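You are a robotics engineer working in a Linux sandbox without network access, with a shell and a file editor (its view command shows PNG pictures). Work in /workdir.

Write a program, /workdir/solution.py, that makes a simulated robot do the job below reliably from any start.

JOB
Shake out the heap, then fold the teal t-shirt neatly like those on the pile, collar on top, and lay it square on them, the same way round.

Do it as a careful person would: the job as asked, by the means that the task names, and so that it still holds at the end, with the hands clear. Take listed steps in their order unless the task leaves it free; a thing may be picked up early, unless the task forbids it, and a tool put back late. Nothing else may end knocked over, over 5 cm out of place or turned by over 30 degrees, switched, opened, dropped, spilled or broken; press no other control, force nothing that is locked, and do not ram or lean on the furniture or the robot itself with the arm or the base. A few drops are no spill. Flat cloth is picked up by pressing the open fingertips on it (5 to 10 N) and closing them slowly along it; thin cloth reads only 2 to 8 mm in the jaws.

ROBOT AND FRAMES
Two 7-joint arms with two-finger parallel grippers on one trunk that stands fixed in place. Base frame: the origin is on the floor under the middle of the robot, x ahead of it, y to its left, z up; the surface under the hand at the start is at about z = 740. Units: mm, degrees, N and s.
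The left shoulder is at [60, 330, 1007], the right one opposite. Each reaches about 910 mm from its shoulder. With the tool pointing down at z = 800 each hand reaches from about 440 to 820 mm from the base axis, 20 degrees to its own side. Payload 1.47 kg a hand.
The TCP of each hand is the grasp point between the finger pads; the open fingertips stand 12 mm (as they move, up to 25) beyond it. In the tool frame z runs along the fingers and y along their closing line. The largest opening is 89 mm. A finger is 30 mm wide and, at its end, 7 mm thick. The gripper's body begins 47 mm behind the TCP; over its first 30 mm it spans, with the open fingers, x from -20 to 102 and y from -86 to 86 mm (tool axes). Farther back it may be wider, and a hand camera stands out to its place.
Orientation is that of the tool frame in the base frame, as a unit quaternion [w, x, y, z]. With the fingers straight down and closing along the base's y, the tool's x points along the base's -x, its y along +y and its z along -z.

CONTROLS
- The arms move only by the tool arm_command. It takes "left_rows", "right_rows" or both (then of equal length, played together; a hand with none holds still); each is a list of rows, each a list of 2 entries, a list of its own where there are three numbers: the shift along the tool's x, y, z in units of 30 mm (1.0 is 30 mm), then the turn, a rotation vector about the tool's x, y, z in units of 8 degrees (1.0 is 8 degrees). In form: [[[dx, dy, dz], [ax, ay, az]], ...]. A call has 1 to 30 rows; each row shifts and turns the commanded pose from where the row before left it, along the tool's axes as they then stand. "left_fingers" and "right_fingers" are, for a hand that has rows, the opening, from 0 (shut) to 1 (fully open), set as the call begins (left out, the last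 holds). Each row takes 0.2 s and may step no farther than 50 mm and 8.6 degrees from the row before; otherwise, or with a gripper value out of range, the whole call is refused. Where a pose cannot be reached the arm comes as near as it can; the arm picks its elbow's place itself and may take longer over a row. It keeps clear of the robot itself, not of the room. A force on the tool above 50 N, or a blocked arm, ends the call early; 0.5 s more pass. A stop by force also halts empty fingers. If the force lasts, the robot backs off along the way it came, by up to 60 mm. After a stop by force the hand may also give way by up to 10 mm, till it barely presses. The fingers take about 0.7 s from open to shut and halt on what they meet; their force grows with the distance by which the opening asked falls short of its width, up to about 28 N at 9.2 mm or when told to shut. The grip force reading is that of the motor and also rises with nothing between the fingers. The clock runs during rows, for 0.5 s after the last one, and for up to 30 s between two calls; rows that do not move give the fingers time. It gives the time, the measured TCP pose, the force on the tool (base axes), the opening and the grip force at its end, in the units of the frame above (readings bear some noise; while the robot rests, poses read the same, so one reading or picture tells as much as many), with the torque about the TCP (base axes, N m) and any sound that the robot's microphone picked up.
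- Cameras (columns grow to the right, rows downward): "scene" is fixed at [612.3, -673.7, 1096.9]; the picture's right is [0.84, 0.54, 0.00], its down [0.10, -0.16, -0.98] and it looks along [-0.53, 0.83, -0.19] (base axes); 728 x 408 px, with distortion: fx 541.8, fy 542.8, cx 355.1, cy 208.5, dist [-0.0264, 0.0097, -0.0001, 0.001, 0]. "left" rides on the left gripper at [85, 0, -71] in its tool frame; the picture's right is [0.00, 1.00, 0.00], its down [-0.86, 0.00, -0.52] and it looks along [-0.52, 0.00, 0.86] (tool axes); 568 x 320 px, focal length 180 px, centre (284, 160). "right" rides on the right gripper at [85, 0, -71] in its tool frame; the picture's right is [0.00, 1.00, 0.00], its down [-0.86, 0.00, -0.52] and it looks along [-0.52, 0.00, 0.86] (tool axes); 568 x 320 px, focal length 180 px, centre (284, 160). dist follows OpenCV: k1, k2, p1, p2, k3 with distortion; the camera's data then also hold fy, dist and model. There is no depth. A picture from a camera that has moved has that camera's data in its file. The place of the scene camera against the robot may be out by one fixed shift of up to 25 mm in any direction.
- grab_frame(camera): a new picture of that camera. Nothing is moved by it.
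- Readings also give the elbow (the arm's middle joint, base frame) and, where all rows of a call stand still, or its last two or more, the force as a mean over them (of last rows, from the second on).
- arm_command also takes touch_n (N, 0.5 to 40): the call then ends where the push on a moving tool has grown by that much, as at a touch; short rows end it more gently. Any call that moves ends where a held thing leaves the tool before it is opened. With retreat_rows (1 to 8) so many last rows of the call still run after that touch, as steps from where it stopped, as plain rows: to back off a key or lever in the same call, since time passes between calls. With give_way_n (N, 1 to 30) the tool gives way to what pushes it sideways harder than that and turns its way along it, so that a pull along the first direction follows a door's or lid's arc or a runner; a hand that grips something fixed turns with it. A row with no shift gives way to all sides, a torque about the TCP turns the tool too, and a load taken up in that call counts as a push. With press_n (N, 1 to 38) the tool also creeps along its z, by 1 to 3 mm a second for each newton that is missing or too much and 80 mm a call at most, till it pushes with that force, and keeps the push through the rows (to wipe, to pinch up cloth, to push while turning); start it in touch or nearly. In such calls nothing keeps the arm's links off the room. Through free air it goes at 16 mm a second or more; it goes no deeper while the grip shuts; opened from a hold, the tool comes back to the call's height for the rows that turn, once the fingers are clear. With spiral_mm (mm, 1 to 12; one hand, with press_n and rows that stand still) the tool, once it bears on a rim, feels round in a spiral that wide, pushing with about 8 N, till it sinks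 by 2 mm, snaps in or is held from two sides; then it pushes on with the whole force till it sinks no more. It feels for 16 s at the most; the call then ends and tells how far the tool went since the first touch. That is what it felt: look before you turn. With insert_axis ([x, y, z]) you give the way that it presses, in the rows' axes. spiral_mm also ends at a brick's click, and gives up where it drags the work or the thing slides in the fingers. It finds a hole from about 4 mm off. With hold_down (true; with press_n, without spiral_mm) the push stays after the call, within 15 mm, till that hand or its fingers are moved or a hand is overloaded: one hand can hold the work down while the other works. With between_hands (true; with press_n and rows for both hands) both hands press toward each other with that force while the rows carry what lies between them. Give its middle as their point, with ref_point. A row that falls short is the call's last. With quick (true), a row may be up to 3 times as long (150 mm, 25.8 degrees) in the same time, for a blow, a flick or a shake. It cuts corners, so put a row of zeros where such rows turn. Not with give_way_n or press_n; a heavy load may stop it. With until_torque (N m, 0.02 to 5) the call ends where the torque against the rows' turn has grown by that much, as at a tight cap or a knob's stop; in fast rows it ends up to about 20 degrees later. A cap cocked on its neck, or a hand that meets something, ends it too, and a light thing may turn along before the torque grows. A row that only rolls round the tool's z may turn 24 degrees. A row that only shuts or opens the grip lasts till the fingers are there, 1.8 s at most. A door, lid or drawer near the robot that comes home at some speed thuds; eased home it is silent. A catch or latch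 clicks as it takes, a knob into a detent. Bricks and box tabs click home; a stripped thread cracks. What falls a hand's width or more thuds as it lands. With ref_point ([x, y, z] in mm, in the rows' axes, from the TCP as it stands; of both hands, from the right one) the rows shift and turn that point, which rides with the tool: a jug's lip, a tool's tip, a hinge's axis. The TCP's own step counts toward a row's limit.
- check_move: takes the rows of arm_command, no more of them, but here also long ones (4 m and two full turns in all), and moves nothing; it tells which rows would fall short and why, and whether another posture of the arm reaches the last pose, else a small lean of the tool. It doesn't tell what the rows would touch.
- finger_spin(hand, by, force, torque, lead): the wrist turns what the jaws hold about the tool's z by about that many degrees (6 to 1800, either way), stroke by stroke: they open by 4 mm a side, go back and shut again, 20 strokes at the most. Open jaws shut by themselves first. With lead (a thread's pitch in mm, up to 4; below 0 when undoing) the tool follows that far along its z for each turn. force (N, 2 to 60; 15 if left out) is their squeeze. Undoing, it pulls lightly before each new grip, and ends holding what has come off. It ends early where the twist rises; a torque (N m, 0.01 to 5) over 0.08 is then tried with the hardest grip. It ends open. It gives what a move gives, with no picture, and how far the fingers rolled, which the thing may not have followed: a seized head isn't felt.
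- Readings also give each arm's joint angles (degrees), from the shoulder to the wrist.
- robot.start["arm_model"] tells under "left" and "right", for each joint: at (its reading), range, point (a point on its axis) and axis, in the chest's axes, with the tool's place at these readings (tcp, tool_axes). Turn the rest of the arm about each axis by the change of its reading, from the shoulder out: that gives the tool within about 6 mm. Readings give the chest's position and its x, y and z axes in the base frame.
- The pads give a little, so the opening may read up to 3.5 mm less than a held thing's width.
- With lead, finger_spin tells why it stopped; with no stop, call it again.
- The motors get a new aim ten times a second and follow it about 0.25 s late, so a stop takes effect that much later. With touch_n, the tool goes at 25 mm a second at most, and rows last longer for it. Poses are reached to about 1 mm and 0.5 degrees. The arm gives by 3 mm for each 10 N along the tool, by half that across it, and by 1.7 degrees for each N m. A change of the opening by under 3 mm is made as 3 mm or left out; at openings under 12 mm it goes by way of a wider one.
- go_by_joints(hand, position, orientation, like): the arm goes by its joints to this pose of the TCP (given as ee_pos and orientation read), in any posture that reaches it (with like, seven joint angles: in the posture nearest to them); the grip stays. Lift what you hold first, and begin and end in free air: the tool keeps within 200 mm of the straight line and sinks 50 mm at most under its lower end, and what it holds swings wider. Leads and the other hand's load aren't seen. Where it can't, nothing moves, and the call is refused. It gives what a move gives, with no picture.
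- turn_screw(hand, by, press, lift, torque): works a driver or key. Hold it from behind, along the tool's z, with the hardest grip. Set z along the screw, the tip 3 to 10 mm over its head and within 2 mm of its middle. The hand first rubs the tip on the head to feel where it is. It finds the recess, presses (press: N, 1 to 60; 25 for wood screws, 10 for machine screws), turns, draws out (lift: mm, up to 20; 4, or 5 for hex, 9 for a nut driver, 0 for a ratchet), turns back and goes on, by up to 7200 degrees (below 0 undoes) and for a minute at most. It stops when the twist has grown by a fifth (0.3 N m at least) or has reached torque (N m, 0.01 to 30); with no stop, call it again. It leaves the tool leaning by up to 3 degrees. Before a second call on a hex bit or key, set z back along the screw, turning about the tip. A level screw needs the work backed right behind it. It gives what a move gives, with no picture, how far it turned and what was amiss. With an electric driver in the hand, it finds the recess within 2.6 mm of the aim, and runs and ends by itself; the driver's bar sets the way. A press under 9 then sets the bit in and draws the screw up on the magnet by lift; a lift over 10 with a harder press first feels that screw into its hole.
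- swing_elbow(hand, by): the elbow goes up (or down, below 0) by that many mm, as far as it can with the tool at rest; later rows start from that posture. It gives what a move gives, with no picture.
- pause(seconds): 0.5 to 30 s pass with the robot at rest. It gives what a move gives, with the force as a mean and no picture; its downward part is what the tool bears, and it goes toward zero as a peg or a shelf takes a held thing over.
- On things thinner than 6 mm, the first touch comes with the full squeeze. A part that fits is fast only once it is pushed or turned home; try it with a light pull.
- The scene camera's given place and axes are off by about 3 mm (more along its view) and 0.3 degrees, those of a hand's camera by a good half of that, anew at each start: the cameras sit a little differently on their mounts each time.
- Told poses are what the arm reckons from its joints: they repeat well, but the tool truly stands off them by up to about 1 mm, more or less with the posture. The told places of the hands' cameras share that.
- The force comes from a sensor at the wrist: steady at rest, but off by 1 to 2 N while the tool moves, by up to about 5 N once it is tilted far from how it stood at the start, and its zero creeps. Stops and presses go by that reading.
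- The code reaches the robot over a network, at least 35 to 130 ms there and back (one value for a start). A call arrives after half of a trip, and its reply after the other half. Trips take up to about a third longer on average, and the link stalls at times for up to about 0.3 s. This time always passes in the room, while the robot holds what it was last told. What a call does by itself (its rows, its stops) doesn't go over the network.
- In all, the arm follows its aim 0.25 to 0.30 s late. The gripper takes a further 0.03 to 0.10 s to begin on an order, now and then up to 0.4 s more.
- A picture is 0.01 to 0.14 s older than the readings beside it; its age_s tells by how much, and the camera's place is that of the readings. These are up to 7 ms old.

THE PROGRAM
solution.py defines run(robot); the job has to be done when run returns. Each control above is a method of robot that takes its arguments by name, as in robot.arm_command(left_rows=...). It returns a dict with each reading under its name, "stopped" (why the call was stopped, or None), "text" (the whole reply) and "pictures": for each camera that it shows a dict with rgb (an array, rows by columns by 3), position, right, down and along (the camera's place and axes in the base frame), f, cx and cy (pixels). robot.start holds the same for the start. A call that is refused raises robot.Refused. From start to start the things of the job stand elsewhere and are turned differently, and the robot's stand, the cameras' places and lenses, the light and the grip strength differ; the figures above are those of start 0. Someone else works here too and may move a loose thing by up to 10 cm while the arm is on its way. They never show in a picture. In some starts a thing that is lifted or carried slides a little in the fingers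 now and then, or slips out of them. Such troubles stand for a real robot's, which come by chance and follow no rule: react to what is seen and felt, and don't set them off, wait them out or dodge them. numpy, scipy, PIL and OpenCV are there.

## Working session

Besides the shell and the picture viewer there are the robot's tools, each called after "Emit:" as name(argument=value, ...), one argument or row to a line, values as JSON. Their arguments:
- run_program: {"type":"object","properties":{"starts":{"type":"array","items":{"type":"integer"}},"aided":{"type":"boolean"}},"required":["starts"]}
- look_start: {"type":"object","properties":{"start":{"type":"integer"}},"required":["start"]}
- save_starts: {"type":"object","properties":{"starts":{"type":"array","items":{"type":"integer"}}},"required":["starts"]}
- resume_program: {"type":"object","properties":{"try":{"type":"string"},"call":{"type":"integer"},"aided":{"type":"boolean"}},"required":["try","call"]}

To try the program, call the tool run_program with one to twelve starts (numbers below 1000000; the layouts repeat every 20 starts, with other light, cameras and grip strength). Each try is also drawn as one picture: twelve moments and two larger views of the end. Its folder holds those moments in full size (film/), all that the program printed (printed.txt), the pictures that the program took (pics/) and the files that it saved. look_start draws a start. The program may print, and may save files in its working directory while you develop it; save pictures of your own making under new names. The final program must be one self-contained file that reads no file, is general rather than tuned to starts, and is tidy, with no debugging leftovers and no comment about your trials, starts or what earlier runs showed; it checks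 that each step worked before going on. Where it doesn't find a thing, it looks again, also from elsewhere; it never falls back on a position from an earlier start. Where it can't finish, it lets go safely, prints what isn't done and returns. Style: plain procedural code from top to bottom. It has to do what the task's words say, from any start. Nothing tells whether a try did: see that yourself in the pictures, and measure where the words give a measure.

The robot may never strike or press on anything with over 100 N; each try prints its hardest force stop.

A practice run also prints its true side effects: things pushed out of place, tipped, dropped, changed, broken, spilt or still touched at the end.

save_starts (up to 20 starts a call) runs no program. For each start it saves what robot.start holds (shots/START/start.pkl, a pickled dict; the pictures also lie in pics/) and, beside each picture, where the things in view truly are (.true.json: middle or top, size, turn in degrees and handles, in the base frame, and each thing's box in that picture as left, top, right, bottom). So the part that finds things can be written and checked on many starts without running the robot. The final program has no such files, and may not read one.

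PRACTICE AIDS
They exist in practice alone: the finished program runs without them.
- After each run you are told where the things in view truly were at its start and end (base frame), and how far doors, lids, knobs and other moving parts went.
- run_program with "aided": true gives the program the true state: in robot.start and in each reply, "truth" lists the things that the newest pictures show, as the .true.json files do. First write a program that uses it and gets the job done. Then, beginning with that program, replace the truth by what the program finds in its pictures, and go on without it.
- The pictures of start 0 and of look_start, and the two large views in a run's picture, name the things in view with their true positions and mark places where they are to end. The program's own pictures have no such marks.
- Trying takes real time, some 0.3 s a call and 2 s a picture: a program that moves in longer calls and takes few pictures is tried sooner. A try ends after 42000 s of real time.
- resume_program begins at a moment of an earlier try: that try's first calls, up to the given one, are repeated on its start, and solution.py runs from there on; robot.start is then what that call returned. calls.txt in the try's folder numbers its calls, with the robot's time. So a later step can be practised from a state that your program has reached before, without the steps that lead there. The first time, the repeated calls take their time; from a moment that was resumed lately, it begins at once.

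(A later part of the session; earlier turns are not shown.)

```bash
cd /workdir/dev; cat p2.py
```

```text
def end_of(patch, direction, inset=28.0):
    """A place just inside the end of the patch that lies farthest in that direction."""
    depth = patch @ direction[:2]
    end = patch[depth > depth.max() - 6.0].mean(axis=0)
    inward = patch[np.linalg.norm(patch - end, axis=1) < 2.2 * inset].mean(axis=0) - end
    return spot(*(end + inward / max(np.linalg.norm(inward), 1e-6) * inset))


def extent(view, place, direction):
    """How far from place the cloth goes on in that direction."""
    steps = np.arange(0.0, 600.0, CELL)
    cells = ((place[:2] + np.outer(steps, direction[:2]) - [MAP_X, MAP_Y]) / CELL).astype(np.float32)
    values = cv2.remap(view, cells[None, :, 1], cells[None, :, 0], cv2.INTER_NEAREST)[0]
    return float(steps[np.argmax(values <= 0)])


# ----------------------------------------------------------------- looking

PILE_LENGTH, PILE_WIDTH = 372.0, 286.0
PILE_SHAPE = outline([(170, 77), (143, 137), (-175, 137), (-175, -137), (143, -137), (170, -77), (152, 0), (170, 77)])
# The shirt's own frame starts between the tips of its collar and heads away from its hem.
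COLLAR_SHAPE = outline([(-60, -200), (-20, -105), (3, -77), (-11, -50), (-16, 0), (-11, 50), (3, 77), (-20, 105), (-60, 200)])
PRINT_ALONG = -171.0
SLEEVE_TIP = (-172.0, -365.0)


def find_pile(shots):
    """Keep the pose of the pile's top shirt, heading toward its collar, whenever it is seen well."""
    view, _ = top_view(shots, PILE_HEIGHT)
    if "pile" in state:
        fits = [fit_outline(view, PILE_SHAPE, state["pile"], 120.0, 24.0)]
    else:
        wide = cv2.distanceTransform((view > 0).astype(np.uint8), cv2.DIST_L2, 5) * CELL > 105.0
        fits = [fit_outline(view, PILE_SHAPE, (*patch.mean(axis=0), turn), 90.0, 87.0)
                for patch in blobs(wide)[:3] for turn in (0.0, 180.0)]
    pose, match = max(fits, key=lambda fit: fit[1], default=(None, 0.0))
    note("pile", pose, match)
    if match > 0.45:
        state["pile"] = np.array([pose[0], pose[1], wrap(pose[2])])
    return match > 0.45


def shirt_view(shots):
    """Maps of the loose shirt and its print, with the pile blanked out."""
    view, white = top_view(shots)
    local = np.abs(in_frame(map_points(), state["pile"]))
    on_pile = (local[..., 0] < PILE_LENGTH / 2 + 35) & (local[..., 1] < PILE_WIDTH / 2 + 25)
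    view = np.where(on_pile, np.minimum(view, 0), view)
    return view, white & (view > 0)


def shirt_patch(view):
    patches = blobs(view > 0)
    require(patches and len(patches[0]) > 300, "the shirt is not in sight")
    return patches[0]


def pose_by_print(white, expected):
    """The shirt's pose as its print tells it, heading as nearly as expected as can be; None if no print shows."""
    words = blobs(cv2.dilate(white.astype(np.uint8), np.ones((9, 9), np.uint8)))
    if not words or len(words[0]) < 450:
        return None
    middle = words[0].mean(axis=0)
    line = np.linalg.svd(words[0] - middle, full_matrices=False)[2][0]
    turn = expected + (bearing(line) - expected) % 180.0 - 90.0
    return np.array([*(middle - heading(turn)[:2] * PRINT_ALONG), turn])


def find_collar(view, white, expected):
    """The shirt's pose if its print is up and its collar and shoulders lie free, else None."""
    guess = pose_by_print(white, expected)
    if guess is None:
        note("collar", None)
        return None
    collar, match = fit_outline(view, COLLAR_SHAPE, guess, 20.0, 6.0)
    note("collar", guess, collar, match)
    return collar if match > 0.6 and abs(collar[2] - expected) < 30.0 else None


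def lookout(hand):
    return aim(hand, spot(440, 190, 470), 0.0, 15.0) if hand == "left" else aim(hand, spot(460, -330, 485), 0.0, 17.0)


def overhead(place, height, yaw):
    """A target from which the hand's camera looks down on that place."""
    return spot(*place[:2], height) - heading(yaw) * 57.0, yaw, heading(yaw) * 15.0


def go_to_lookout(robot, hand):
    """Go there by the joints, into the upright posture that keeps the elbow off the wall."""
    tip, yaw, lean = lookout(hand)
    axes = tool_axes(yaw, lean)
    x, y, z, w = Rotation.from_matrix(axes).as_quat().tolist()
    turn = abs(bearing(tip - SHOULDER[hand]))
    try:
        remember(robot.go_by_joints(hand=hand, position=(tip - TIP * axes[:, 2]).tolist(), orientation=[w, x, y, z],
                                    like=[turn, -21, 0, 98, 0, 88, turn]))
    except robot.Refused:
        note("refused", hand)
        move(robot, [({hand: lookout(hand)}, 60)])


def survey(robot):
    """Draw both hands off the cloth and map the table with their cameras."""
    low = [hand for hand in HANDS if stance(hand)[0][2] < TABLE + 180.0]
    if low:
        move(robot, [(shifted(low, UP * 130.0), 60)])
    if min(state[hand + "_opening"] for hand in HANDS) < 80.0:
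        move(robot, [({}, 1)], {hand: 1.0 for hand in HANDS})
    for hand in HANDS:
        go_to_lookout(robot, hand)
    shots = shoot(robot, HANDS)
    if not find_pile(shots[:1]):
        move(robot, [({"left": overhead((560.0, 150.0), 440.0, -20.0)}, 80)])
        shots += shoot(robot, ["left"])
        find_pile(shots[2:])
        go_to_lookout(robot, "left")
    require("pile" in state, "the pile is not in sight")
    return shirt_view(shots)


# ------------------------------------------------------------- shaking out

def take_loose_end(robot):
    """Pinch a loose end with the right hand: the right sleeve if the print tells it, else what sticks out most."""
    view, white = survey(robot)
    patches, collar = blobs(view > 0), pose_by_print(white, 0.0)
    for middle in [patch.mean(axis=0) for patch in patches[:1]] + [(450.0, -550.0), (450.0, -100.0), (650.0, -330.0)]:
        move(robot, [({"right": overhead(np.clip(middle, [400.0, -600.0], [650.0, -80.0]), 380.0, 0.0)}, 100)])
        view, _ = shirt_view(shoot(robot, ["right"]))
        if (view > 0).sum() > 1500:
            break
    patch = shirt_patch(view)
    middle = spot(*patch.mean(axis=0))
    ends = [end_of(patch, heading(angle), 20.0) for angle in range(0, 360, 15)]
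    ends = [end for end in ends if 215.0 < np.linalg.norm((end - SHOULDER["right"])[:2]) < 790.0 and end[0] > 195.0
            and all(np.linalg.norm(end - missed) > 50.0 for missed in state["missed"])]
    require(ends, "no end of the shirt is within reach")
    if collar is not None and len(patch) > 12000:
        place = min(ends, key=lambda end: np.linalg.norm(end - at_pose(collar, *SLEEVE_TIP)))
    else:
        place = max(ends, key=lambda end: np.linalg.norm(end - middle))
    note("end", place, middle)
    outward = bearing(place - SHOULDER["right"])
    state["missed"].append(place)
    pinch(robot, {"right": (place, outward + np.clip(wrap(bearing(place - middle) - outward), -150.0, 150.0))}, feel=True)
    state["missed"].clear()


def take_off_pile(robot):
    """Pinch the shirt that lies badly on the pile by its right shoulder and bring it over the free table."""
    survey(robot)
    state["on pile"] = False
    pinch(robot, {"right": (at_pose(state["pile"], 125.0, -85.0, PILE_HEIGHT), state["pile"][2])}, 0.6, feel=True)
    carry(robot, ["right"], [(shifted(["right"], UP * 120.0 - heading(90.0) * 60.0), 50), ({"right": aim("right", spot(480, -200, 420))}, 70)])


def hang_and_trail(robot):
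    """Shake the shirt from the right hand and trail it onto the table; gives the corner that hung lowest."""
    top = aim("right", spot(430, -60, 900))
    dip = (top[0] - UP * 125.0,) + top[1:]
    legs = [(shifted(["right"], UP * 120.0), 60), ({"right": aim("right", spot(450, -230, 520))}, 100), ({"right": top}, 100)]
    legs += 2 * [({"right": dip}, 140), ({}, 1), ({"right": top}, 140), ({}, 1)]
    carry(robot, ["right"], legs + [({}, 3)])
    note("hang")
    watch = (spot(400, -70, 330), -80.0, heading(-80.0) * 38.0)
    carry(robot, ["right"], [({"right": aim("right", spot(430, -60, 830))}, 60), ({"right": aim("right", spot(430, -380, 615))}, 65),
                             ({"right": aim("right", spot(430, -TRAIL[0], TRAIL[1])), "left": watch}, 65)])
    return end_of(shirt_patch(shirt_view(shoot(robot, ["left"]))[0]), heading(90.0))


def lay_diagonal(robot, corner):
    """Take the corner with the left hand, stretch the shirt and trail it onto the table toward the robot."""
    yaws = (-60.0, -45.0)
    pinch(robot, {"left": (corner, yaws[0])})
    carry(robot, HANDS, [(shifted(["left"], UP * 110.0), 60), (pair(spot(560, -200, 560), 90.0, 640.0, yaws), 90)])
    span = min(tauten(robot, 830.0) - 18.0, 780.0)
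    note("span", span)
    y = 180.0 - span / 2.0
    start, touch, low, lower, last = (pair(spot(x, y, height), 90.0, span, yaws)
                                      for x, height in ((775, 515), (775, 485), (385, 110), (220, 40), (215, 22)))
    lower["left"] = last["left"] = (spot(325, 160, 105), yaws[0], heading(150.0) * 15.0)
    carry(robot, HANDS, [(start, 70), ({}, 3), (touch, 45), (low, 55), (lower, 45), (last, 20)])
    release(robot, HANDS)


def shake_out(robot):
    """Hang the shirt by a sleeve and lay it out, till it lies print up with its shoulders free; gives its pose."""
    if state["on pile"] and not holding(["right"]):
        take_off_pile(robot)
    elif not holding(["right"]):
        take_loose_end(robot)
    state["on pile"] = False
    for _ in range(5):
        corner = hang_and_trail(robot)
        note("corner", corner)
        if np.linalg.norm((corner - SHOULDER["left"])[:2]) < 810.0:
            lay_diagonal(robot, corner)
            view, white = survey(robot)
            collar = find_collar(view, white, -42.0)
            if collar is not None:
                return view, collar
            corner = end_of(shirt_patch(view), heading(0.0), 24.0)
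        else:
            release(robot, ["right"])
            survey(robot)
        pinch(robot, {"right": (corner, bearing(corner - SHOULDER["right"]))})
    raise Setback("the shirt does not come open")


# ----------------------------------------------------------------- folding

FOLDED_LENGTH = 362.0
WORK_Y = -335.0
TRAIL = (690.0, 400.0)
FAR_GRIP = -120.0
EASE = 8.0
# The hands' way over the pile, as (to the left of its middle, height, turn): to the right till the right side lies
# under, then to the left so that the other side trails under too.
Z_PATH = [(20.0, 462.0, 0.0), (-160.0, 282.0, 6.0), (-75.0, 215.0, 4.0), (42.0, 85.0, 1.0), (110.0, 25.0, 0.0)]


def lay_flat(robot, view, collar):
    """Hang the shirt by both shoulders and lay it print up, collar away from the robot; gives its pose."""
    forward = heading(collar[2])
    places = [at_pose(collar, -130.0, left) for left in (185.0, -185.0)]
    places = [place + forward * np.clip(extent(view, place, forward) - 27.0, 30.0, 75.0) for place in places]
    pinch(robot, {hand: (place, collar[2]) for hand, place in zip(HANDS, places)})
    turn, middle = collar[2], (places[0] + places[1]) / 2.0
    span = np.linalg.norm(places[0] - places[1]) - 30.0
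    yaws = np.array([stance(hand)[1] for hand in HANDS])
    hang = 655.0 + in_frame(middle[:2], collar)[0]
    way = ((middle + [0, 20, 110], 0.0), (spot(480, WORK_Y - 20, 400), 0.6), (spot(440, WORK_Y, hang + 110), 1.0),
           (spot(295, WORK_Y, hang + 30), 1.0))
    legs = [(pair(place, 90.0 + turn * (1 - done), span, yaws - turn * done), 65) for place, done in way]
    carry(robot, HANDS, legs + [({}, 4)])
    note("hang")
    path = [(295, hang), (215, hang - 80), (305, hang - 135), (hang + 85, 90), (hang + 140, 25)]
    carry(robot, HANDS, [(pair(spot(x, WORK_Y, height), 90.0, span, yaws - turn), 48) for x, height in path])
    release(robot, HANDS)
    view, white = survey(robot)
    collar = pose_by_print(white, 0.0)
    note("flat", collar)
    require(collar is not None and abs(collar[2]) < 15.0, "the shirt does not lie flat")
    return view, collar


def fold_across(robot, view, collar):
    """Lift the shirt by its middle and trail it onto the table, the lower half under the upper."""
    middle, left = at_pose(collar, -FOLDED_LENGTH, 0.0), heading(collar[2] + 90.0)
    widths = [extent(view, middle, way) for way in (left, -left)]
    note("across", widths)
    require(min(widths) > 150.0, "the shirt does not lie flat")
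    places = [middle + way * min(width - 28.0, 215.0) for way, width in zip((left, -left), widths)]
    pinch(robot, {hand: (place, collar[2] - 90.0) for hand, place in zip(HANDS, places)})
    span, middle = np.linalg.norm(places[0] - places[1]) - 4.0, (places[0] + places[1]) / 2.0
    yaws, fold_x = (-90.0, -90.0), 305.0
    carry(robot, HANDS, [(pair(middle + UP * 100.0, collar[2] + 90.0, span, yaws), 50), (pair(spot(500, WORK_Y, 390), 90.0, span, yaws), 70)])
    note("span", span)
    span = tauten(robot, span + 45.0) - EASE
    note("span", span)
    far_x = fold_x + FOLDED_LENGTH + 45.0
    start, touch, low, lower, last = (pair(spot(x, WORK_Y, height), 90.0, span, yaws) for x, height in (
        (far_x, 375.0), (far_x, 345.0), (fold_x + 110.0, 85.0), (fold_x + 8.0, 30.0), (fold_x, 16.0)))
    carry(robot, HANDS, [(start, 48), ({}, 4), (touch, 45), (low, 48), (lower, 40), (last, 20)])
    release(robot, HANDS)


def measure_halved(robot):
    """The pose of the shirt that is folded across, set square to its fold, and its length."""
    view, white = survey(robot)
    collar = find_collar(view, white, 0.0)
    require(collar is not None, "the collar does not lie free")
    lefts = np.linspace(-140.0, 140.0, 9)
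    lengths = [250.0 + extent(view, at_pose(collar, -250.0, left), heading(collar[2] + 180.0)) for left in lefts]
    slope, length = np.polyfit(lefts, lengths, 1)
    skew = np.degrees(np.arctan(slope))
    note("halved", collar, length, skew, lengths)
    require(abs(length - FOLDED_LENGTH - 3.0) < 17.0 and abs(skew) < 7.0, "the first fold is crooked")
    return collar + [0.0, 0.0, 0.8 * skew], length


def side_pair(pose, along, span, left, height, turn=0.0):
    """Targets on a line along the pose, the left hand toward the collar; both lean away from the wall."""
    far, near = (at_pose(pose, along, left, height) + heading(pose[2] + turn) * side * span / 2.0 for side in (1, -1))
    tip, yaw, lean = aim("left", far, pose[2])
    return {"left": (tip, yaw, lean + heading(90.0) * np.clip((far[1] - 365.0) * 0.5, 0.0, 25.0)),
            "right": aim("right", near, pose[2] + 180.0, np.clip(near[1] * 0.14, 0.0, 42.0))}


def fold_sides_onto_pile(robot, collar, length):
    """Hang the shirt by its left fold line and lay it on the pile, so that both sides go under."""
    far, near, fold_line = FAR_GRIP, 34.0 - length, 139.0
    pinch(robot, {"left": (at_pose(collar, far, fold_line), collar[2]),
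                  "right": (at_pose(collar, near, fold_line), collar[2] + 180.0)}, 0.6)
    span, middle, pile = far - near - 3.0, (far + near) / 2.0, state["pile"]
    along = middle + length / 2.0
    carry(robot, HANDS, [(side_pair(collar, middle, span, 70.0, 200.0), 70), (side_pair(collar, middle, span, fold_line, 535.0), 70)])
    state["on pile"] = True
    legs = [(side_pair(pile, along, span, left, PILE_HEIGHT + height, turn), 40) for left, height, turn in Z_PATH]
    carry(robot, HANDS, legs[:1] + [({}, 5)])
    note("hang")
    carry(robot, HANDS, legs[1:])
    release(robot, HANDS)
    move(robot, [(shifted(HANDS, UP * 80.0), 40), (side_pair(pile, along, span, -100.0, 250.0), 80)])
    move(robot, [({"right": aim("right", spot(380, -120, 300))}, 110)])


def check_on_pile(robot):
    """Look down on the pile: the print must be where the others have it, and nothing may jut out."""
    pile = state["pile"]
    move(robot, [({"right": lookout("right"), "left": overhead(pile, 350.0, pile[2])}, 110)], {hand: 1.0 for hand in HANDS})
    view, white = top_view(shoot(robot, ["left"]), PILE_HEIGHT + 18.0)
    note("laid", pile)
    note("hang")
    collar = pose_by_print(white, pile[2])
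    require(collar is not None, "the print does not show on the pile")
    offset = in_frame(at_pose(collar, PRINT_ALONG, 0.0)[:2], pile) - [8.0, 0.0]
    note("print", offset, collar[2] - pile[2])
    require(np.abs(offset).max() < 22.0 and abs(collar[2] - pile[2]) < 8.0, "the shirt does not lie square on the pile")
    for turn, half, reach in ((90.0, PILE_WIDTH / 2, (-150, 125)), (-90.0, PILE_WIDTH / 2, (-150, 125)),
                              (180.0, PILE_LENGTH / 2, (-125, 125)), (0.0, PILE_LENGTH / 2, (-125, 125))):
        starts = [at_pose(pile, *((step, 0.0) if turn % 180.0 else (0.0, step))) for step in np.linspace(*reach, 21)]
        edge = np.array([extent(view, place, heading(pile[2] + turn)) for place in starts])
        note("edge", turn, edge.astype(int))
        require(edge.max() < half + 22.0 and (turn == 0.0 or edge.max() - np.median(edge) < 17.0), "some of the shirt juts out")


# -------------------------------------------------------------------- job

def clear_left_hand(robot):
    """After a setback: leave the shirt in the right hand, or else on the free part of the table."""
    if holding(["left"]) and not holding(["right"]):
        move(robot, [(shifted(HANDS, UP * 60.0), 60), ({"right": aim("right", spot(330, -620, 450))}, 80)])
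        move(robot, [({"left": aim("left", spot(450, 50, 750))}, 70), ({"left": aim("left", spot(450, -80, 750))}, 70),
                     ({"left": aim("left", spot(420, -280, 100))}, 70)])
        state["on pile"] = False
    release(robot, ["left"])
    if holding(["right"]):
        move(robot, [({"right": aim("right", spot(450, -330, max(stance("right")[0][2] - TABLE, 300.0)))}, 80)])
        move(robot, [(shifted(["left"], UP * 90.0), 60)], {"left": 1.0})
        go_to_lookout(robot, "left")


def let_go(robot):
    """Lower whatever is still held onto the table and draw both hands off."""
    clear_left_hand(robot)
    if holding(["right"]):
        move(robot, [({"right": aim("right", spot(450, -330, 150))}, 60)])
        release(robot, ["right"])
    survey(robot)


def run(robot):
    remember(robot.start)
    state.update({"missed": [], "on pile": False})
    troubles = []
    while len(troubles) < 6 and state["t"] < 600.0:
        try:
            if troubles:
                print("Starting over:", troubles[-1])
                clear_left_hand(robot)
            view, collar = shake_out(robot)
            view, collar = lay_flat(robot, view, collar)
            fold_across(robot, view, collar)
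            collar, length = measure_halved(robot)
            fold_sides_onto_pile(robot, collar, length)
            check_on_pile(robot)
            print("The shirt lies folded on the pile.")
            return
        except (Setback, robot.Refused) as trouble:
            troubles.append(str(trouble))
            note("setback", str(trouble))
    print("Not done: the shirt is not folded neatly on the pile;", troubles[-1])
    try:
        let_go(robot)
    except (Setback, robot.Refused) as trouble:
        print("The hands could not be drawn off:", trouble)
```

```bash
cd /workdir/dev; cat p1.py
```

```text
import cv2
import numpy as np
from scipy.spatial.transform import Rotation, Slerp

HANDS = ("left", "right")
SHOULDER = {"left": np.array([60.0, 330.0, 1007.0]), "right": np.array([60.0, -330.0, 1007.0])}
UP = np.array([0.0, 0.0, 1.0])
TABLE = 740.0
TIP = 24.6                  # the fingertips stand this far beyond the TCP
WRIST_BACK, WRIST_IN = 271.6, 76.0   # the wrist's place from the fingertips
CELL = 3.0                  # the top view has cells of this size, from this corner on
MAP_X, MAP_Y = 111.0, -870.0
MAP_SHAPE = (260, 460)

PILE_HEIGHT = 40.0

state = {}


class Setback(Exception):
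    """A step did not work."""


def require(condition, trouble):
    if not condition:
        raise Setback(trouble)


# ---------------------------------------------------------------- geometry

def heading(angle):
    return np.array([np.cos(np.radians(angle)), np.sin(np.radians(angle)), 0.0])


def bearing(v):
    return float(np.degrees(np.arctan2(v[1], v[0])))


def wrap(angle):
    return (angle + 180.0) % 360.0 - 180.0


def spot(x, y, height=0.0):
    return np.array([x, y, TABLE + height])


def tool_axes(yaw, lean):
    """Fingers down with the camera toward yaw, then tipped toward lean by its length in degrees."""
    tipped = Rotation.from_rotvec(np.radians([lean[1], -lean[0], 0.0]))
    return (tipped * Rotation.from_euler("z", yaw, degrees=True)).as_matrix() * [1, -1, -1]


def least_tilt(hand, tip, stretch=615.0):
    """The smallest outward tilt with which the arm reaches this place; inward close to the shoulder."""
    offset = tip - SHOULDER[hand]
    radius = np.hypot(offset[0], offset[1])
    tilts = np.arange(-np.clip((275.0 - radius) * 0.3, 0.0, 30.0), 125.0, 0.5)
    sin, cos = np.sin(np.radians(tilts)), np.cos(np.radians(tilts))
    wrist = np.hypot(radius - WRIST_BACK * sin - WRIST_IN * cos, offset[2] + WRIST_BACK * cos - WRIST_IN * sin)
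    return float(tilts[np.argmax(wrist <= max(stretch, wrist.min() + 6.0))])


def aim(hand, tip, yaw=None, tilt=None):
    """A target for the fingertips, as (place, yaw, lean)."""
    outward = bearing(tip - SHOULDER[hand])
    needed = least_tilt(hand, tip)
    tilt = needed if tilt is None else max(tilt, needed)
    return tip, outward if yaw is None else yaw, heading(outward) * tilt


# ------------------------------------------------------------------ motion

def remember(reply):
    for key, value in reply.items():
        if key.startswith(HANDS):
            state[key] = value
    state["t"] = reply["t"]
    return reply


def measured(hand):
    w, x, y, z = state[hand + "_orientation"]
    return np.array(state[hand + "_ee_pos"], float), Rotation.from_quat([x, y, z, w]).as_matrix()


def stance(hand):
    """Where the hand is, as (place of the fingertips, yaw, lean)."""
    tcp, axes = measured(hand)
    lean = heading(bearing(axes[:, 2])) * np.degrees(np.arccos(np.clip(-axes[2, 2], -1.0, 1.0)))
    level = tool_axes(0.0, lean).T @ axes
    return tcp + TIP * axes[:, 2], -bearing(level[:, 0]), lean


def leg_poses(hand, start, end):
    """Closely spaced TCP poses from start to end; the wrist never rolls through the back of its range."""
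    out = [bearing(target[0] - SHOULDER[hand]) for target in (start, end)]
    roll = wrap(end[1] - out[1]) + out[1] - wrap(start[1] - out[0]) - out[0]
    poses = []
    for t in np.linspace(0.0, 1.0, 13)[1:]:
        tip = start[0] + (end[0] - start[0]) * t
        lean = start[2] + (end[2] - start[2]) * t
        outward = heading(bearing(tip - SHOULDER[hand]))
        needed = least_tilt(hand, tip, 636.0)
        if needed > 0:
            lean = lean + outward * max(0.0, needed - lean @ outward)
        axes = tool_axes(start[1] + roll * t, lean)
        poses.append((tip - TIP * axes[:, 2], axes))
    return poses


def rows_through(poses):
    rows = []
    for (place, axes), (next_place, next_axes) in zip(poses, poses[1:]):
        shift = axes.T @ (next_place - place) / 30.0
        turn = np.degrees(Rotation.from_matrix(axes.T @ next_axes).as_rotvec()) / 8.0
        rows.append([shift.tolist(), turn.tolist()])
    return rows


def spaced(paths, pace, turn_pace):
    """The hands' paths in common steps of at most so many mm and degrees."""
    steps = np.linalg.norm([rows_through(path) for path in paths.values()], axis=3).max(axis=0)
    marks = np.cumsum([0.0, *np.maximum(steps[:, 0] * 30.0 / pace, steps[:, 1] * 8.0 / turn_pace) + 1e-6])
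    stops = np.linspace(0.0, marks[-1], int(np.ceil(marks[-1])) + 1)
    result = {}
    for hand, path in paths.items():
        places, axes = (np.array(part) for part in zip(*path))
        places = np.stack([np.interp(stops, marks, column) for column in places.T], axis=1)
        result[hand] = list(zip(places, Slerp(marks, Rotation.from_matrix(axes))(stops).as_matrix()))
    return result


def move(robot, legs, fingers=None, touch=None):
    """Play legs of (targets by hand, mm a row); a leg without targets rests that many rows."""
    hands = [h for h in HANDS if h in (fingers or {}) or any(h in targets for targets, _ in legs)]
    quick = any(pace > 48 for _, pace in legs)
    here = {h: stance(h) for h in hands}
    pose = {h: measured(h) for h in hands}
    rows = {h: [] for h in hands}
    for targets, pace in legs:
        paths = {h: [pose[h]] + (leg_poses(h, here[h], targets[h]) if h in targets else 12 * [pose[h]]) for h in hands}
        paths = spaced(paths, pace, np.clip(pace / 5.0, 12.0, 24.0) if quick else 8.4)
        for h in hands:
            rows[h] += rows_through(paths[h]) if targets else pace * [[[0.0] * 3, [0.0] * 3]]
            here[h], pose[h] = targets.get(h, here[h]), paths[h][-1]
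    for first in range(0, len(rows[hands[0]]), 30):
        call = {h + "_rows": rows[h][first:first + 30] for h in hands}
        call.update({h + "_fingers": opening for h, opening in (fingers or {}).items()})
        if quick:
            call["quick"] = True
        if touch:
            call["touch_n"] = touch
        reply = remember(robot.arm_command(**call))
        if reply["stopped"]:
            require(touch, reply["stopped"])
            return
    require(all(np.linalg.norm(measured(h)[0] - pose[h][0]) < 45.0 for h in hands), "a hand fell short of its place")


def carry(robot, hands, legs, touch=None):
    move(robot, legs, touch=touch)
    require(holding(hands), "the cloth left the fingers")


def shifted(hands, shift):
    """Targets that keep the hands as they stand, moved by shift."""
    targets = {}
    for hand in hands:
        tip, yaw, lean = stance(hand)
        targets[hand] = (tip + shift, yaw, lean)
    return targets


def pair(middle, toward_left, span, yaws):
    """Targets for both hands, span apart about middle, the left one toward that bearing."""
    half = heading(toward_left) * span / 2.0
    return {"left": aim("left", middle + half, yaws[0]), "right": aim("right", middle - half, yaws[1])}


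def holding(hands):
    return all(0.8 < state[hand + "_opening"] < 22.0 for hand in hands)


def pinch_target(hand, place, yaw):
    """Both fingertips on the surface; far out, the hand tips about its closing line only."""
    tilt = least_tilt(hand, place, 630.0)
    if tilt == 0.0:
        return place, yaw, np.zeros(3)
    outward = bearing(place - SHOULDER[hand])
    skew = (yaw - outward + 90.0) % 180.0 - 90.0
    kept = np.clip(skew, -35.0, 35.0)
    tilt /= np.cos(np.radians(kept))
    return place + UP * 15.0 * np.sin(np.radians(abs(tilt))), yaw + kept - skew, heading(outward + kept) * tilt


def pinch(robot, grips, opening=0.45, feel=False):
    """Press the open fingertips on the cloth at {hand: (place, yaw)} and shut them; wider after a miss."""
    ends = {hand: pinch_target(hand, place, yaw) for hand, (place, yaw) in grips.items()}
    for width, rises in ((opening, (130.0, 22.0)), (0.75, (50.0, 22.0))):
        above, near = ({h: (tip + UP * (rise + 25.0 * feel), yaw, lean) for h, (tip, yaw, lean) in ends.items()}
                       for rise in rises)
        move(robot, [(above, 110), (near, 60)], {hand: width for hand in ends})
        move(robot, [(ends, 12)], touch=6.0 if feel else None)
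        move(robot, [({}, 1)], {hand: 0.0 for hand in ends})
        ends = {hand: end for hand, end in ends.items() if not holding([hand])}
        if not ends:
            return
    raise Setback("the fingers caught no cloth")


def release(robot, hands):
    move(robot, [({}, 1)], {hand: 0.3 for hand in hands})


def tauten(robot, most):
    """Part the hands slowly until the cloth between them pulls, and give their span."""
    left, right = stance("left"), stance("right")
    span = np.linalg.norm(left[0] - right[0])
    half = (left[0] - right[0]) / span * (most - span) / 2.0
    apart = {"left": (left[0] + half,) + left[1:], "right": (right[0] - half,) + right[1:]}
    carry(robot, HANDS, [(apart, 10)], touch=3.0)
    return np.linalg.norm(stance("left")[0] - stance("right")[0])


# -------------------------------------------------------------- perception

def hidden_by_gripper(shape, opening):
    mask = np.zeros(shape, np.uint8)
    wedge = np.array([(0.77 * opening - 8, 168), (0.77 * opening + 22, 168), (opening + 55, 222),
                      (opening + 135, 272), (230, 320), (0, 320), (0, 272), (opening - 12, 272),
                      (0.9 * opening - 12, 235)])
    for side in (1, -1):
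        cv2.fillPoly(mask, [(wedge * [side, 1] + [shape[1] / 2, 0]).astype(np.int32)], 1)
    return mask


def map_points():
    return np.stack(np.meshgrid(MAP_X + CELL * np.arange(MAP_SHAPE[0]), MAP_Y + CELL * np.arange(MAP_SHAPE[1]),
                                indexing="ij"), axis=-1)


def flatten(picture, opening, height):
    """A picture laid on the level plane at that height: its colours, and where it shows that plane."""
    rays = np.dstack([map_points(), np.full(MAP_SHAPE, TABLE + height)]) - picture["position"]
    depth = np.maximum(rays @ picture["along"], 1.0)
    u = (picture["cx"] + picture["f"] * (rays @ picture["right"]) / depth).astype(np.float32)
    v = (picture["cy"] + picture["f"] * (rays @ picture["down"]) / depth).astype(np.float32)
    rgb = cv2.GaussianBlur(np.asarray(picture["rgb"], np.float32), (0, 0), 0.7)
    clear = 1 - hidden_by_gripper(rgb.shape[:2], opening)
    clear[[0, -1]] = clear[:, [0, -1]] = 0
    return cv2.remap(rgb, u, v, cv2.INTER_LINEAR), cv2.remap(clear, u, v, cv2.INTER_NEAREST) > 0


def top_view(shots, height=5.0):
    """Maps of the teal cloth (1 cloth, -1 bare, 0 unseen) and of the white print on it."""
    cloth, bare, white = (np.zeros(MAP_SHAPE, bool) for _ in range(3))
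    for picture, opening in shots:
        rgb, seen = flatten(picture, opening, height)
        red, green, blue = np.log(rgb + 4.0).transpose(2, 0, 1)
        teal = ((2 * green - red - blue > 0.2) & (green - red > 0.23)).astype(np.uint8)
        teal = cv2.morphologyEx(teal, cv2.MORPH_OPEN, np.ones((3, 3), np.uint8))
        outlines, _ = cv2.findContours(teal, cv2.RETR_EXTERNAL, cv2.CHAIN_APPROX_SIMPLE)
        solid = cv2.drawContours(np.zeros_like(teal), [c for c in outlines if cv2.contourArea(c) > 60], -1, 1, -1) > 0
        if solid.any():
            inner = cv2.erode(solid.astype(np.uint8), np.ones((5, 5), np.uint8)) > 0
            white |= inner & seen & (red > np.median(red[solid]) + 0.55) & (green - red < 0.3)
        cloth |= solid
        bare |= seen & ~solid
    return np.where(bare, -1.0, cloth).astype(np.float32), white


def shoot(robot, hands):
    return [(robot.grab_frame(camera=hand)["pictures"][hand], state[hand + "_opening"]) for hand in hands]


def at_pose(pose, along, left, height=0.0):
    """The point so far along and to the left of a pose (x, y, bearing)."""
    return spot(pose[0], pose[1], height) + heading(pose[2]) * along + heading(pose[2] + 90.0) * left


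def outline(*chains):
    """Points every 12 mm along chains of (along, left) that run anticlockwise, with outward normals."""
    points, normals = [], []
    for chain in chains:
        for a, b in zip(np.array(chain[:-1], float), np.array(chain[1:], float)):
            length = np.linalg.norm(b - a)
            count = max(1, round(length / 12.0))
            points += [a + (b - a) * (i + 0.5) / count for i in range(count)]
            normals += [np.array([b[1] - a[1], a[0] - b[0]]) / length] * count
    return np.array(points), np.array(normals)


def fit_outline(view, shape, guess, reach, swing):
    """The pose near guess at which the shape lies on the cloth's edge, and how much of it does."""
    points, normals = shape
    best, match = np.array(guess, float), 0.0
    for blur, shifts, turns in ((12.0, np.arange(-reach, reach + 1, 10.0), np.arange(-swing, swing + 1, 3.0)),
                                (5.0, np.arange(-12.0, 13.0, 2.0), np.arange(-3.0, 3.1, 0.75))):
        soft = cv2.GaussianBlur(view, (0, 0), blur / CELL)
        offsets = np.stack(np.meshgrid(shifts, shifts), axis=-1).reshape(-1, 1, 2) + best[:2]
        found = []
        for turn in best[2] + turns:
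            axes = np.array([heading(turn)[:2], heading(turn + 90.0)[:2]])
            sides = []
            for side in (-1.5, 1.5):
                cells = (((points + side * blur * normals) @ axes + offsets - [MAP_X, MAP_Y]) / CELL).astype(np.float32)
                sides.append(cv2.remap(soft, cells[..., 1], cells[..., 0], cv2.INTER_LINEAR))
            scores = (sides[0] - sides[1]).mean(axis=1) / 1.73
            found.append((scores.max(), *offsets[scores.argmax(), 0], turn))
        match, best = max(found)[0], np.array(max(found)[1:])
    return best, float(match)


def blobs(mask):
    """The points of each connected patch, largest first."""
    count, labels = cv2.connectedComponents(mask.astype(np.uint8))
    points = map_points()
    return sorted((points[labels == i] for i in range(1, count)), key=len, reverse=True)


def in_frame(points, pose):
    return (points - pose[:2]) @ np.array([heading(pose[2])[:2], heading(pose[2] + 90.0)[:2]]).T
```

```bash
cd /workdir/dev; cat hook.py vary.py dry.py; cat errs.py; cat kin.py | head -80
```

```text
import time, json, sys, traceback
np.set_printoptions(precision=1, suppress=True, linewidth=200)
DEV = {}


class Enough(BaseException):
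    pass


def log(*a):
    with open("log.txt", "a") as f:
        print(*a, file=f)


def note(*a):
    if a[0] == "hang":
        if DEV["scene"]:
            DEV["spy"].grab_frame(camera="scene")
        return
    log("NOTE", state.get("t"), *[round(float(x), 2) if isinstance(x, (float, np.floating)) else x for x in a])


class Spy:
    def __init__(s, robot):
        s.r = robot; s.start = robot.start; s.Refused = robot.Refused; s.n = 0; s.t0 = time.time()

    def __getattr__(s, name):
        def call(**kw):
            who = [f.name for f in traceback.extract_stack()[:-1] if f.name not in ("call", "move", "carry", "run", "main_run", "<module>", "shoot", "note", "<listcomp>")][-2:]
            if (state.get("t") or 0) > (DEV["early"] if "shake_out" in [f.name for f in traceback.extract_stack()] else DEV["late"]):
                raise Enough()
            want = {}
            if name == "arm_command":
                for h in HANDS:
                    if h + "_rows" in kw:
                        p, R = DEV.get("cmd" + h) or measured(h)
                        p, R = measured(h)
                        for d, w in kw[h + "_rows"]:
                            p, R = p + R @ d * 30, R @ Rotation.from_rotvec(np.radians(w) * 8).as_matrix()
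                        want[h] = p
            r = getattr(s.r, name)(**kw); s.n += 1
            if name == "grab_frame":
                log(f"#{s.n} pic {kw['camera']}")
                for t in r.get("truth", []):
                    if "lab" in t["name"] and DEV.get("last") != t["own_corners"]:
                        DEV["last"] = t["own_corners"]
                        log("   TRUTH", json.dumps({k: v for k, v in t.items() if k not in ("name", "box")}))
                return r
            log(f"#{s.n} t={r['t']} w={time.time() - s.t0:.0f} {'/'.join(who)} n={len(kw.get('left_rows') or kw.get('right_rows') or [])}", r["stopped"] or "")
            for h in HANDS:
                if h in want or name != "arm_command":
                    log("    ", h[0], r[h + "_ee_pos"], "err", np.round(np.array(r[h + "_ee_pos"]) - want.get(h, r[h + "_ee_pos"])), "F", r[h + "_contact_force"], "op", r[h + "_opening"], "J", np.round(r[h + "_joint angles"]).astype(int).tolist(), "ey", round(r[h + "_elbow"][1]))
            if any(np.linalg.norm(np.array(r[h + "_ee_pos"]) - w) > 20 for h, w in want.items()) and not r["stopped"]:
                log("   SHORT", r["text"][:400].replace("\n", " "))
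            return r
        return call


main_run = run
SOFT = ()
hard_require = require


def require(condition, trouble):
    if trouble in SOFT and not condition:
        log("NOTE", state.get("t"), "SOFT", trouble); print("soft:", trouble)
        return
    hard_require(condition, trouble)


def run(robot):
    xs = [[385.6, 68.7, 377.2, -268.4], [461.7, 29.6, 461.2, -421.4], [461.9, 25.7, 444.1, -436.2], [387.2, 58.9, 405.2, -223.1], [390.8, 27.7, 417.7, -390.1], [389.2, 41.8, 367.7, -281.1], [518.2, -15.6, 385.2, -388.8], [392.0, -7.7, 368.6, -280.1], [442.7, 135.0, 341.9, -190.9], [387.4, 58.1, 453.6, -452.4], [460.7, 43.1, 424.3, -405.6], [462.1, 21.5, 358.6, -292.4], [388.0, 51.0, 352.3, -300.0], [447.9, 116.9, 370.0, -277.3], [389.5, 40.3, 398.6, -342.4], [379.8, 95.8, 398.5, -235.6], [463.1, -4.9, 451.9, -454.5], [462.9, -3.6, 346.1, -307.2], [458.6, 64.7, 380.7, -374.4], [386.7, 57.7, 469.6, -460.9]]
    k = int(np.argmin(np.abs(np.array(xs) - (list(robot.start["left_ee_pos"][:2]) + list(robot.start["right_ee_pos"][:2]))).sum(1)))
    DEV.update(spy=Spy(robot), scene=True, early=75, late=175)
    vary(k)
    import signal
    def stuck(*a):
        log(traceback.format_stack()); raise Enough()
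    try:
        signal.signal(signal.SIGVTALRM, stuck); signal.setitimer(signal.ITIMER_VIRTUAL, DEV.get("cpu", 200))
    except Exception:
        pass
    try:
        main_run(DEV["spy"])
    except Enough:
        print("time cap")
    except Exception:
        log(traceback.format_exc()); print(traceback.format_exc()[-400:])


def vary(k):
    global FAR_GRIP, EASE, Z_PATH, TRAIL, SOFT
    SOFT = ("the first fold is crooked", "the shirt does not lie square on the pile", "some of the shirt juts out")
    k = [0, 2, 3, 8, 9, 12, 13, 14, 15, 16, 17, 18, k].index(k) % 12
    FAR_GRIP = [-115.0, -135.0][k // 2 % 2]
    EASE = [6.0, 14.0][k // 6]
    x0, s0 = [(-160.0, 282.0), (-175.0, 267.0)][(k + k // 4) % 2]
    turn = [0.0, 5.0, 9.0][k % 3]
    rest = [[(-75.0, 215.0), (42.0, 85.0), (110.0, 25.0)], [(-80.0, 185.0), (25.0, 65.0), (114.0, 25.0)]][k % 2]
    Z_PATH = [(20.0, 462.0, 0.0), (x0, s0, turn)] + [(x, h, turn * f) for (x, h), f in zip(rest, (0.7, 0.2, 0.0))]
    log("vary", k, FAR_GRIP, EASE, Z_PATH)


real_vary = vary


def vary(k):
    """Arm-only rehearsal: nominal sightings, no cloth is touched."""
    global holding, leg_poses, find_collar, pose_by_print, extent, end_of, shirt_patch, tauten, take_loose_end, SOFT
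    real_vary(k); DEV.update(scene=False, early=999, late=200)
    SOFT = SOFT + ("the print does not show on the pile",)
    g = np.random.default_rng(k); old_poses, old_tauten = leg_poses, tauten
    holding = lambda hands: all(state[h + "_opening"] < 22 for h in hands)
    def leg_poses(*a):
        return [(np.array([p[0], p[1], max(p[2], 940.0)]) if np.hypot(p[0] - 325, p[1] + 90) < 290 else p + UP * (4 if p[2] < 775 else 0), R) for p, R in old_poses(*a)]
    find_collar = lambda v, w, e: np.array([g.uniform(465, 550), g.uniform(-470, -410), g.uniform(-53, -44)]) if e else np.array([662.0, -325.0, g.uniform(-2, 4)])
    pose_by_print = lambda w, e: np.array([795.0, -335.0, g.uniform(-3, 3)])
    extent = lambda v, p, d: 112.0 if d[0] < -0.9 else 80.0 if d[0] > 0.5 else 225.0
    end_of = lambda *a: spot(g.uniform(325, 450), g.uniform(-260, -190))
    shirt_patch = lambda v: None
    def tauten(robot, most):
        return old_tauten(robot, min(most, 770.0) if most > 600 else most - 25)
    def take_loose_end(robot):
        survey(robot); pinch(robot, {"right": (spot(260, -190), -115.0) if k % 2 else (spot(393, 10), 57.0)})
import sys,re,glob
for d in sorted(glob.glob(f'../runs/{sys.argv[1]}_start*')):
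    print('==',d[8:]);head=''
    for l in open(d+'/log.txt'):
        if l.startswith('#'):
            head=l.strip()[:70]
            if 'stopped' in l and 'tool changed' not in l:print(l[:200].strip())
        elif 'SHORT' in l or 'setback' in l or 'Error' in l or 'refused' in l:print(head,l[:330].strip())
        else:
            m=re.search(r'err \[(.*?)\].*J (\[.*\]) ey (\S+)',l)
            if m and 'tauten' not in head and (max(abs(float(x)) for x in m[1].split())>9 or int(m[3])>372 or eval(m[2])[3]<35):print(head,re.sub(r'F \[.*?\] ','',l.strip()))
    print('  ',head)
import numpy as np,pickle
from scipy.spatial.transform import Rotation as Rot
M=pickle.load(open('/workdir/shots/0/start.pkl','rb'))['arm_model']
CH=np.array([0,0,1007.])
def rotm(a,t):
    K=np.array([[0,-a[2],a[1]],[a[2],0,-a[0]],[-a[1],a[0],0]])
    return np.eye(3)+np.sin(t)*K+(1-np.cos(t))*K@K
def fk(h,q):
    m=M[h];R=np.eye(3);t=np.zeros(3);P=[];A=[]
    for i in range(7):
        a=np.array(m['axis'][i]);a/=np.linalg.norm(a);p=np.array(m['point'][i])
        P.append(R@p+t+CH);A.append(R@a)
        Q=rotm(a,np.radians(q[i]-m['at'][i]))
        t=R@(p-Q@p)+t;R=R@Q
    return R@np.array(m['tcp'])+t+CH,R@np.array(m['tool_axes']).T,np.array(P),np.array(A)
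if __name__=='__main__':
    np.set_printoptions(precision=2,suppress=True)
    for h in M:
        print(h,*fk(h,np.zeros(7)),sep='\n')
    print(fk('right',[-47.4, -65.2, 86.0, 146.5, 72.5, 71.7, 168.0])[:2])
    print(fk('left',[32.0, -26.7, -20.8, 111.9, -5.5, 87.8, -174.8])[2])
```

```bash
cd /workdir/dev; python errs.py 011 | cut -c1-260; echo; grep -n "fold_sides" -A2 ../runs/011_start12/log.txt | cut -c1-200 | head -40
```

```text
== 011_start0
#26 t=51.7 w=147 lay_flat/pinch n=1 l [542.2, -279.4, 940.1] err [ 0.  0. -1.] op 0.0 J [48, 62, 16, 32, -17, 69, 11] ey 112
#49 t=98.6 w=281 fold_sides_onto_pile/pinch n=10 l [542.1, -189.1, 940.2] err [-0.  0.  0.] op 53.6 J [45, 64, 14, 22, -13, 92, 38] ey 120
#50 t=100.2 w=285 fold_sides_onto_pile/pinch n=1 l [540.7, -186.8, 939.3] err [-2.  2. -1.] op 53.6 J [45, 64, 14, 23, -13, 92, 38] ey 120
#51 t=101.6 w=288 fold_sides_onto_pile/pinch n=1 l [540.7, -186.9, 939.1] err [ 0. -0. -0.] op 0.0 J [45, 64, 14, 23, -13, 92, 38] ey 120
#52 t=103.6 w=294 _run_code/fold_sides_onto_pile n=7 l [542.2, -231.7, 957.6] err [  13.  -55. -335.] op 0.0 J [50, 78, 15, -4, -15, 92, 47] ey 92
#52 t=103.6 w=294 _run_code/fold_sides_onto_pile n=7 r [333.0, -264.4, 964.0] err [   1.  -69. -336.] op 0.0 J [42, -43, -24, 150, -17, 70, -152] ey -456
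#52 t=103.6 w=294 _run_code/fold_sides_onto_pile n=7 SHORT t: 103.6 left_ee_pos: [542.2, -231.7, 957.6] left_orientation: [0.09, 0.992, -0.023, 0.081] left_contact_force: [-0.2, -0.4, 0.4] left_wrist_torque: [0.07, -0.03, 0.01] left_opening: 0.0 left_finger_fo
#52 t=103.6 w=294 _run_code/fold_sides_onto_pile n=7 NOTE 103.6 setback a hand fell short of its place
#53 t=104.7 w=298 clear_left_hand/release n=1 l [542.1, -231.6, 957.3] err [-0.  0. -0.] op 26.8 J [50, 78, 15, -4, -15, 92, 47] ey 92
#55 t=109.3 w=314 _run_code/clear_left_hand n=2 l [540.3, -230.2, 1046.0] err [-0. -0.  0.] op 88.4 J [50, 69, 14, 1, -14, 92, 47] ey 99
#98 t=203.3 w=584 fold_sides_onto_pile/pinch n=10 l [551.6, -182.4, 942.2] err [ 1. -0.  2.] op 53.6 J [44, 64, 13, 23, -13, 91, 38] ey 124
   #98 t=203.3 w=584 fold_sides_onto_pile/pinch n=10
== 011_start12
#49 t=104.1 w=281 fold_sides_onto_pile/pinch n=10 stopped in row 1 (left hand): the arm was blocked (forearm on something outside); the commanded pose is now the measured one
#49 t=104.1 w=281 fold_sides_onto_pile/pinch n=10 stopped in row 1 (le l [435.6, 192.3, 1232.8] err [-106.  382.  293.] op 53.5 J [56, -24, -25, 98, -13, 89, 31] ey 404
#49 t=104.1 w=281 fold_sides_onto_pile/pinch n=10 stopped in row 1 (le r [453.3, -329.8, 1248.5] err [ 124. -132.  308.] op 53.5 J [-1, -22, 1, 97, 0, 88, 0] ey -328
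#49 t=104.1 w=281 fold_sides_onto_pile/pinch n=10 stopped in row 1 (le NOTE 104.1 setback stopped in row 1 (left hand): the arm was blocked (forearm on something outside); the commanded pose is now the measured one
#50 t=106.1 w=285 clear_left_hand/release n=1 l [435.6, 193.2, 1233.6] err [0. 1. 1.] op 26.2 J [56, -24, -24, 97, -13, 89, 31] ey 404
#51 t=107.4 w=288 take_loose_end/survey n=1 l [435.5, 193.2, 1233.6] err [-0.  0.  0.] op 88.9 J [56, -24, -24, 97, -13, 89, 31] ey 404
   #97 t=200.4 w=558 survey/go_to_lookout n=0
== 011_start13
#50 t=104.0 w=288 fold_sides_onto_pile/pinch n=1 l [522.6, -189.8, 939.5] err [-0.  0. -0.] op 53.6 J [44, 58, 14, 34, -12, 89, 54] ey 129
#51 t=105.3 w=291 fold_sides_onto_pile/pinch n=1 l [522.5, -189.7, 939.4] err [-0.  0. -0.] op 0.0 J [44, 58, 14, 34, -12, 89, 54] ey 129
   #59 pic left
== 011_start9
#49 t=102.4 w=284 fold_sides_onto_pile/pinch n=10 l [538.5, -191.2, 940.7] err [-0.  1.  1.] op 53.7 J [45, 64, 13, 22, -13, 92, 38] ey 119
#50 t=104.2 w=288 fold_sides_onto_pile/pinch n=1 l [537.3, -190.9, 939.5] err [-2.  2. -0.] op 53.7 J [45, 61, 11, 29, -10, 89, 38] ey 125
#51 t=106.0 w=294 fold_sides_onto_pile/pinch n=1 l [536.9, -190.8, 939.3] err [-0.  0. -0.] op 0.0 J [45, 63, 11, 25, -10, 91, 38] ey 121
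#54 t=118.2 w=336 _run_code/fold_sides_onto_pile n=18 stopped in row 12 (left hand): the arm was blocked (forearm on something outside); the commanded pose is now the measured one
#54 t=118.2 w=336 _run_code/fold_sides_onto_pile n=18 stopped in row 1 l [478.2, 179.3, 1015.0] err [ -38. -179.  185.] op 0.0 J [-84, 20, 112, 115, -19, 74, 23] ey 404
#54 t=118.2 w=336 _run_code/fold_sides_onto_pile n=18 stopped in row 1 r [268.3, 203.4, 1010.3] err [ -38. -183.  187.] op 0.0 J [60, 0, 9, 121, 0, 29, -99] ey -280
#54 t=118.2 w=336 _run_code/fold_sides_onto_pile n=18 stopped in row 1 NOTE 118.2 setback stopped in row 12 (left hand): the arm was blocked (forearm on something outside); the commanded pose is now the measured one
#55 t=119.2 w=340 clear_left_hand/release n=1 l [478.2, 179.7, 1014.6] err [ 0.  0. -0.] op 26.8 J [-84, 20, 112, 115, -20, 74, 23] ey 403
#57 t=124.1 w=354 _run_code/clear_left_hand n=2 l [478.8, 181.7, 1104.0] err [ 1.  2. -1.] op 88.9 J [-83, 18, 115, 101, -17, 88, 21] ey 396
#62 t=140.1 w=401 lay_diagonal/pinch n=4 l [439.6, -258.5, 940.1] err [-0. -0.  0.] op 39.6 J [58, 62, -1, 27, 1, 91, -3] ey 92
#63 t=141.0 w=403 lay_diagonal/pinch n=1 l [439.7, -258.4, 940.0] err [-0. -0.  0.] op 39.6 J [58, 62, -1, 27, 1, 91, -3] ey 92
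#64 t=142.3 w=406 lay_diagonal/pinch n=1 l [439.7, -258.4, 940.0] err [0. 0. 0.] op 0.0 J [58, 62, -1, 27, 1, 91, -3] ey 92
   #92 t=205.0 w=599 _run_code/fold_across n=23

133:#49 t=104.1 w=281 fold_sides_onto_pile/pinch n=10 stopped in row 1 (left hand): the arm was blocked (forearm on something outside); the commanded pose is now the measured one
134-     l [435.6, 192.3, 1232.8] err [-106.  382.  293.] F [-0.2, 0.5, 0.1] op 53.5 J [56, -24, -25, 98, -13, 89, 31] ey 404
135-     r [453.3, -329.8, 1248.5] err [ 124. -132.  308.] F [-0.3, -0.1, -0.1] op 53.5 J [-1, -22, 1, 97, 0, 88, 0] ey -328
```

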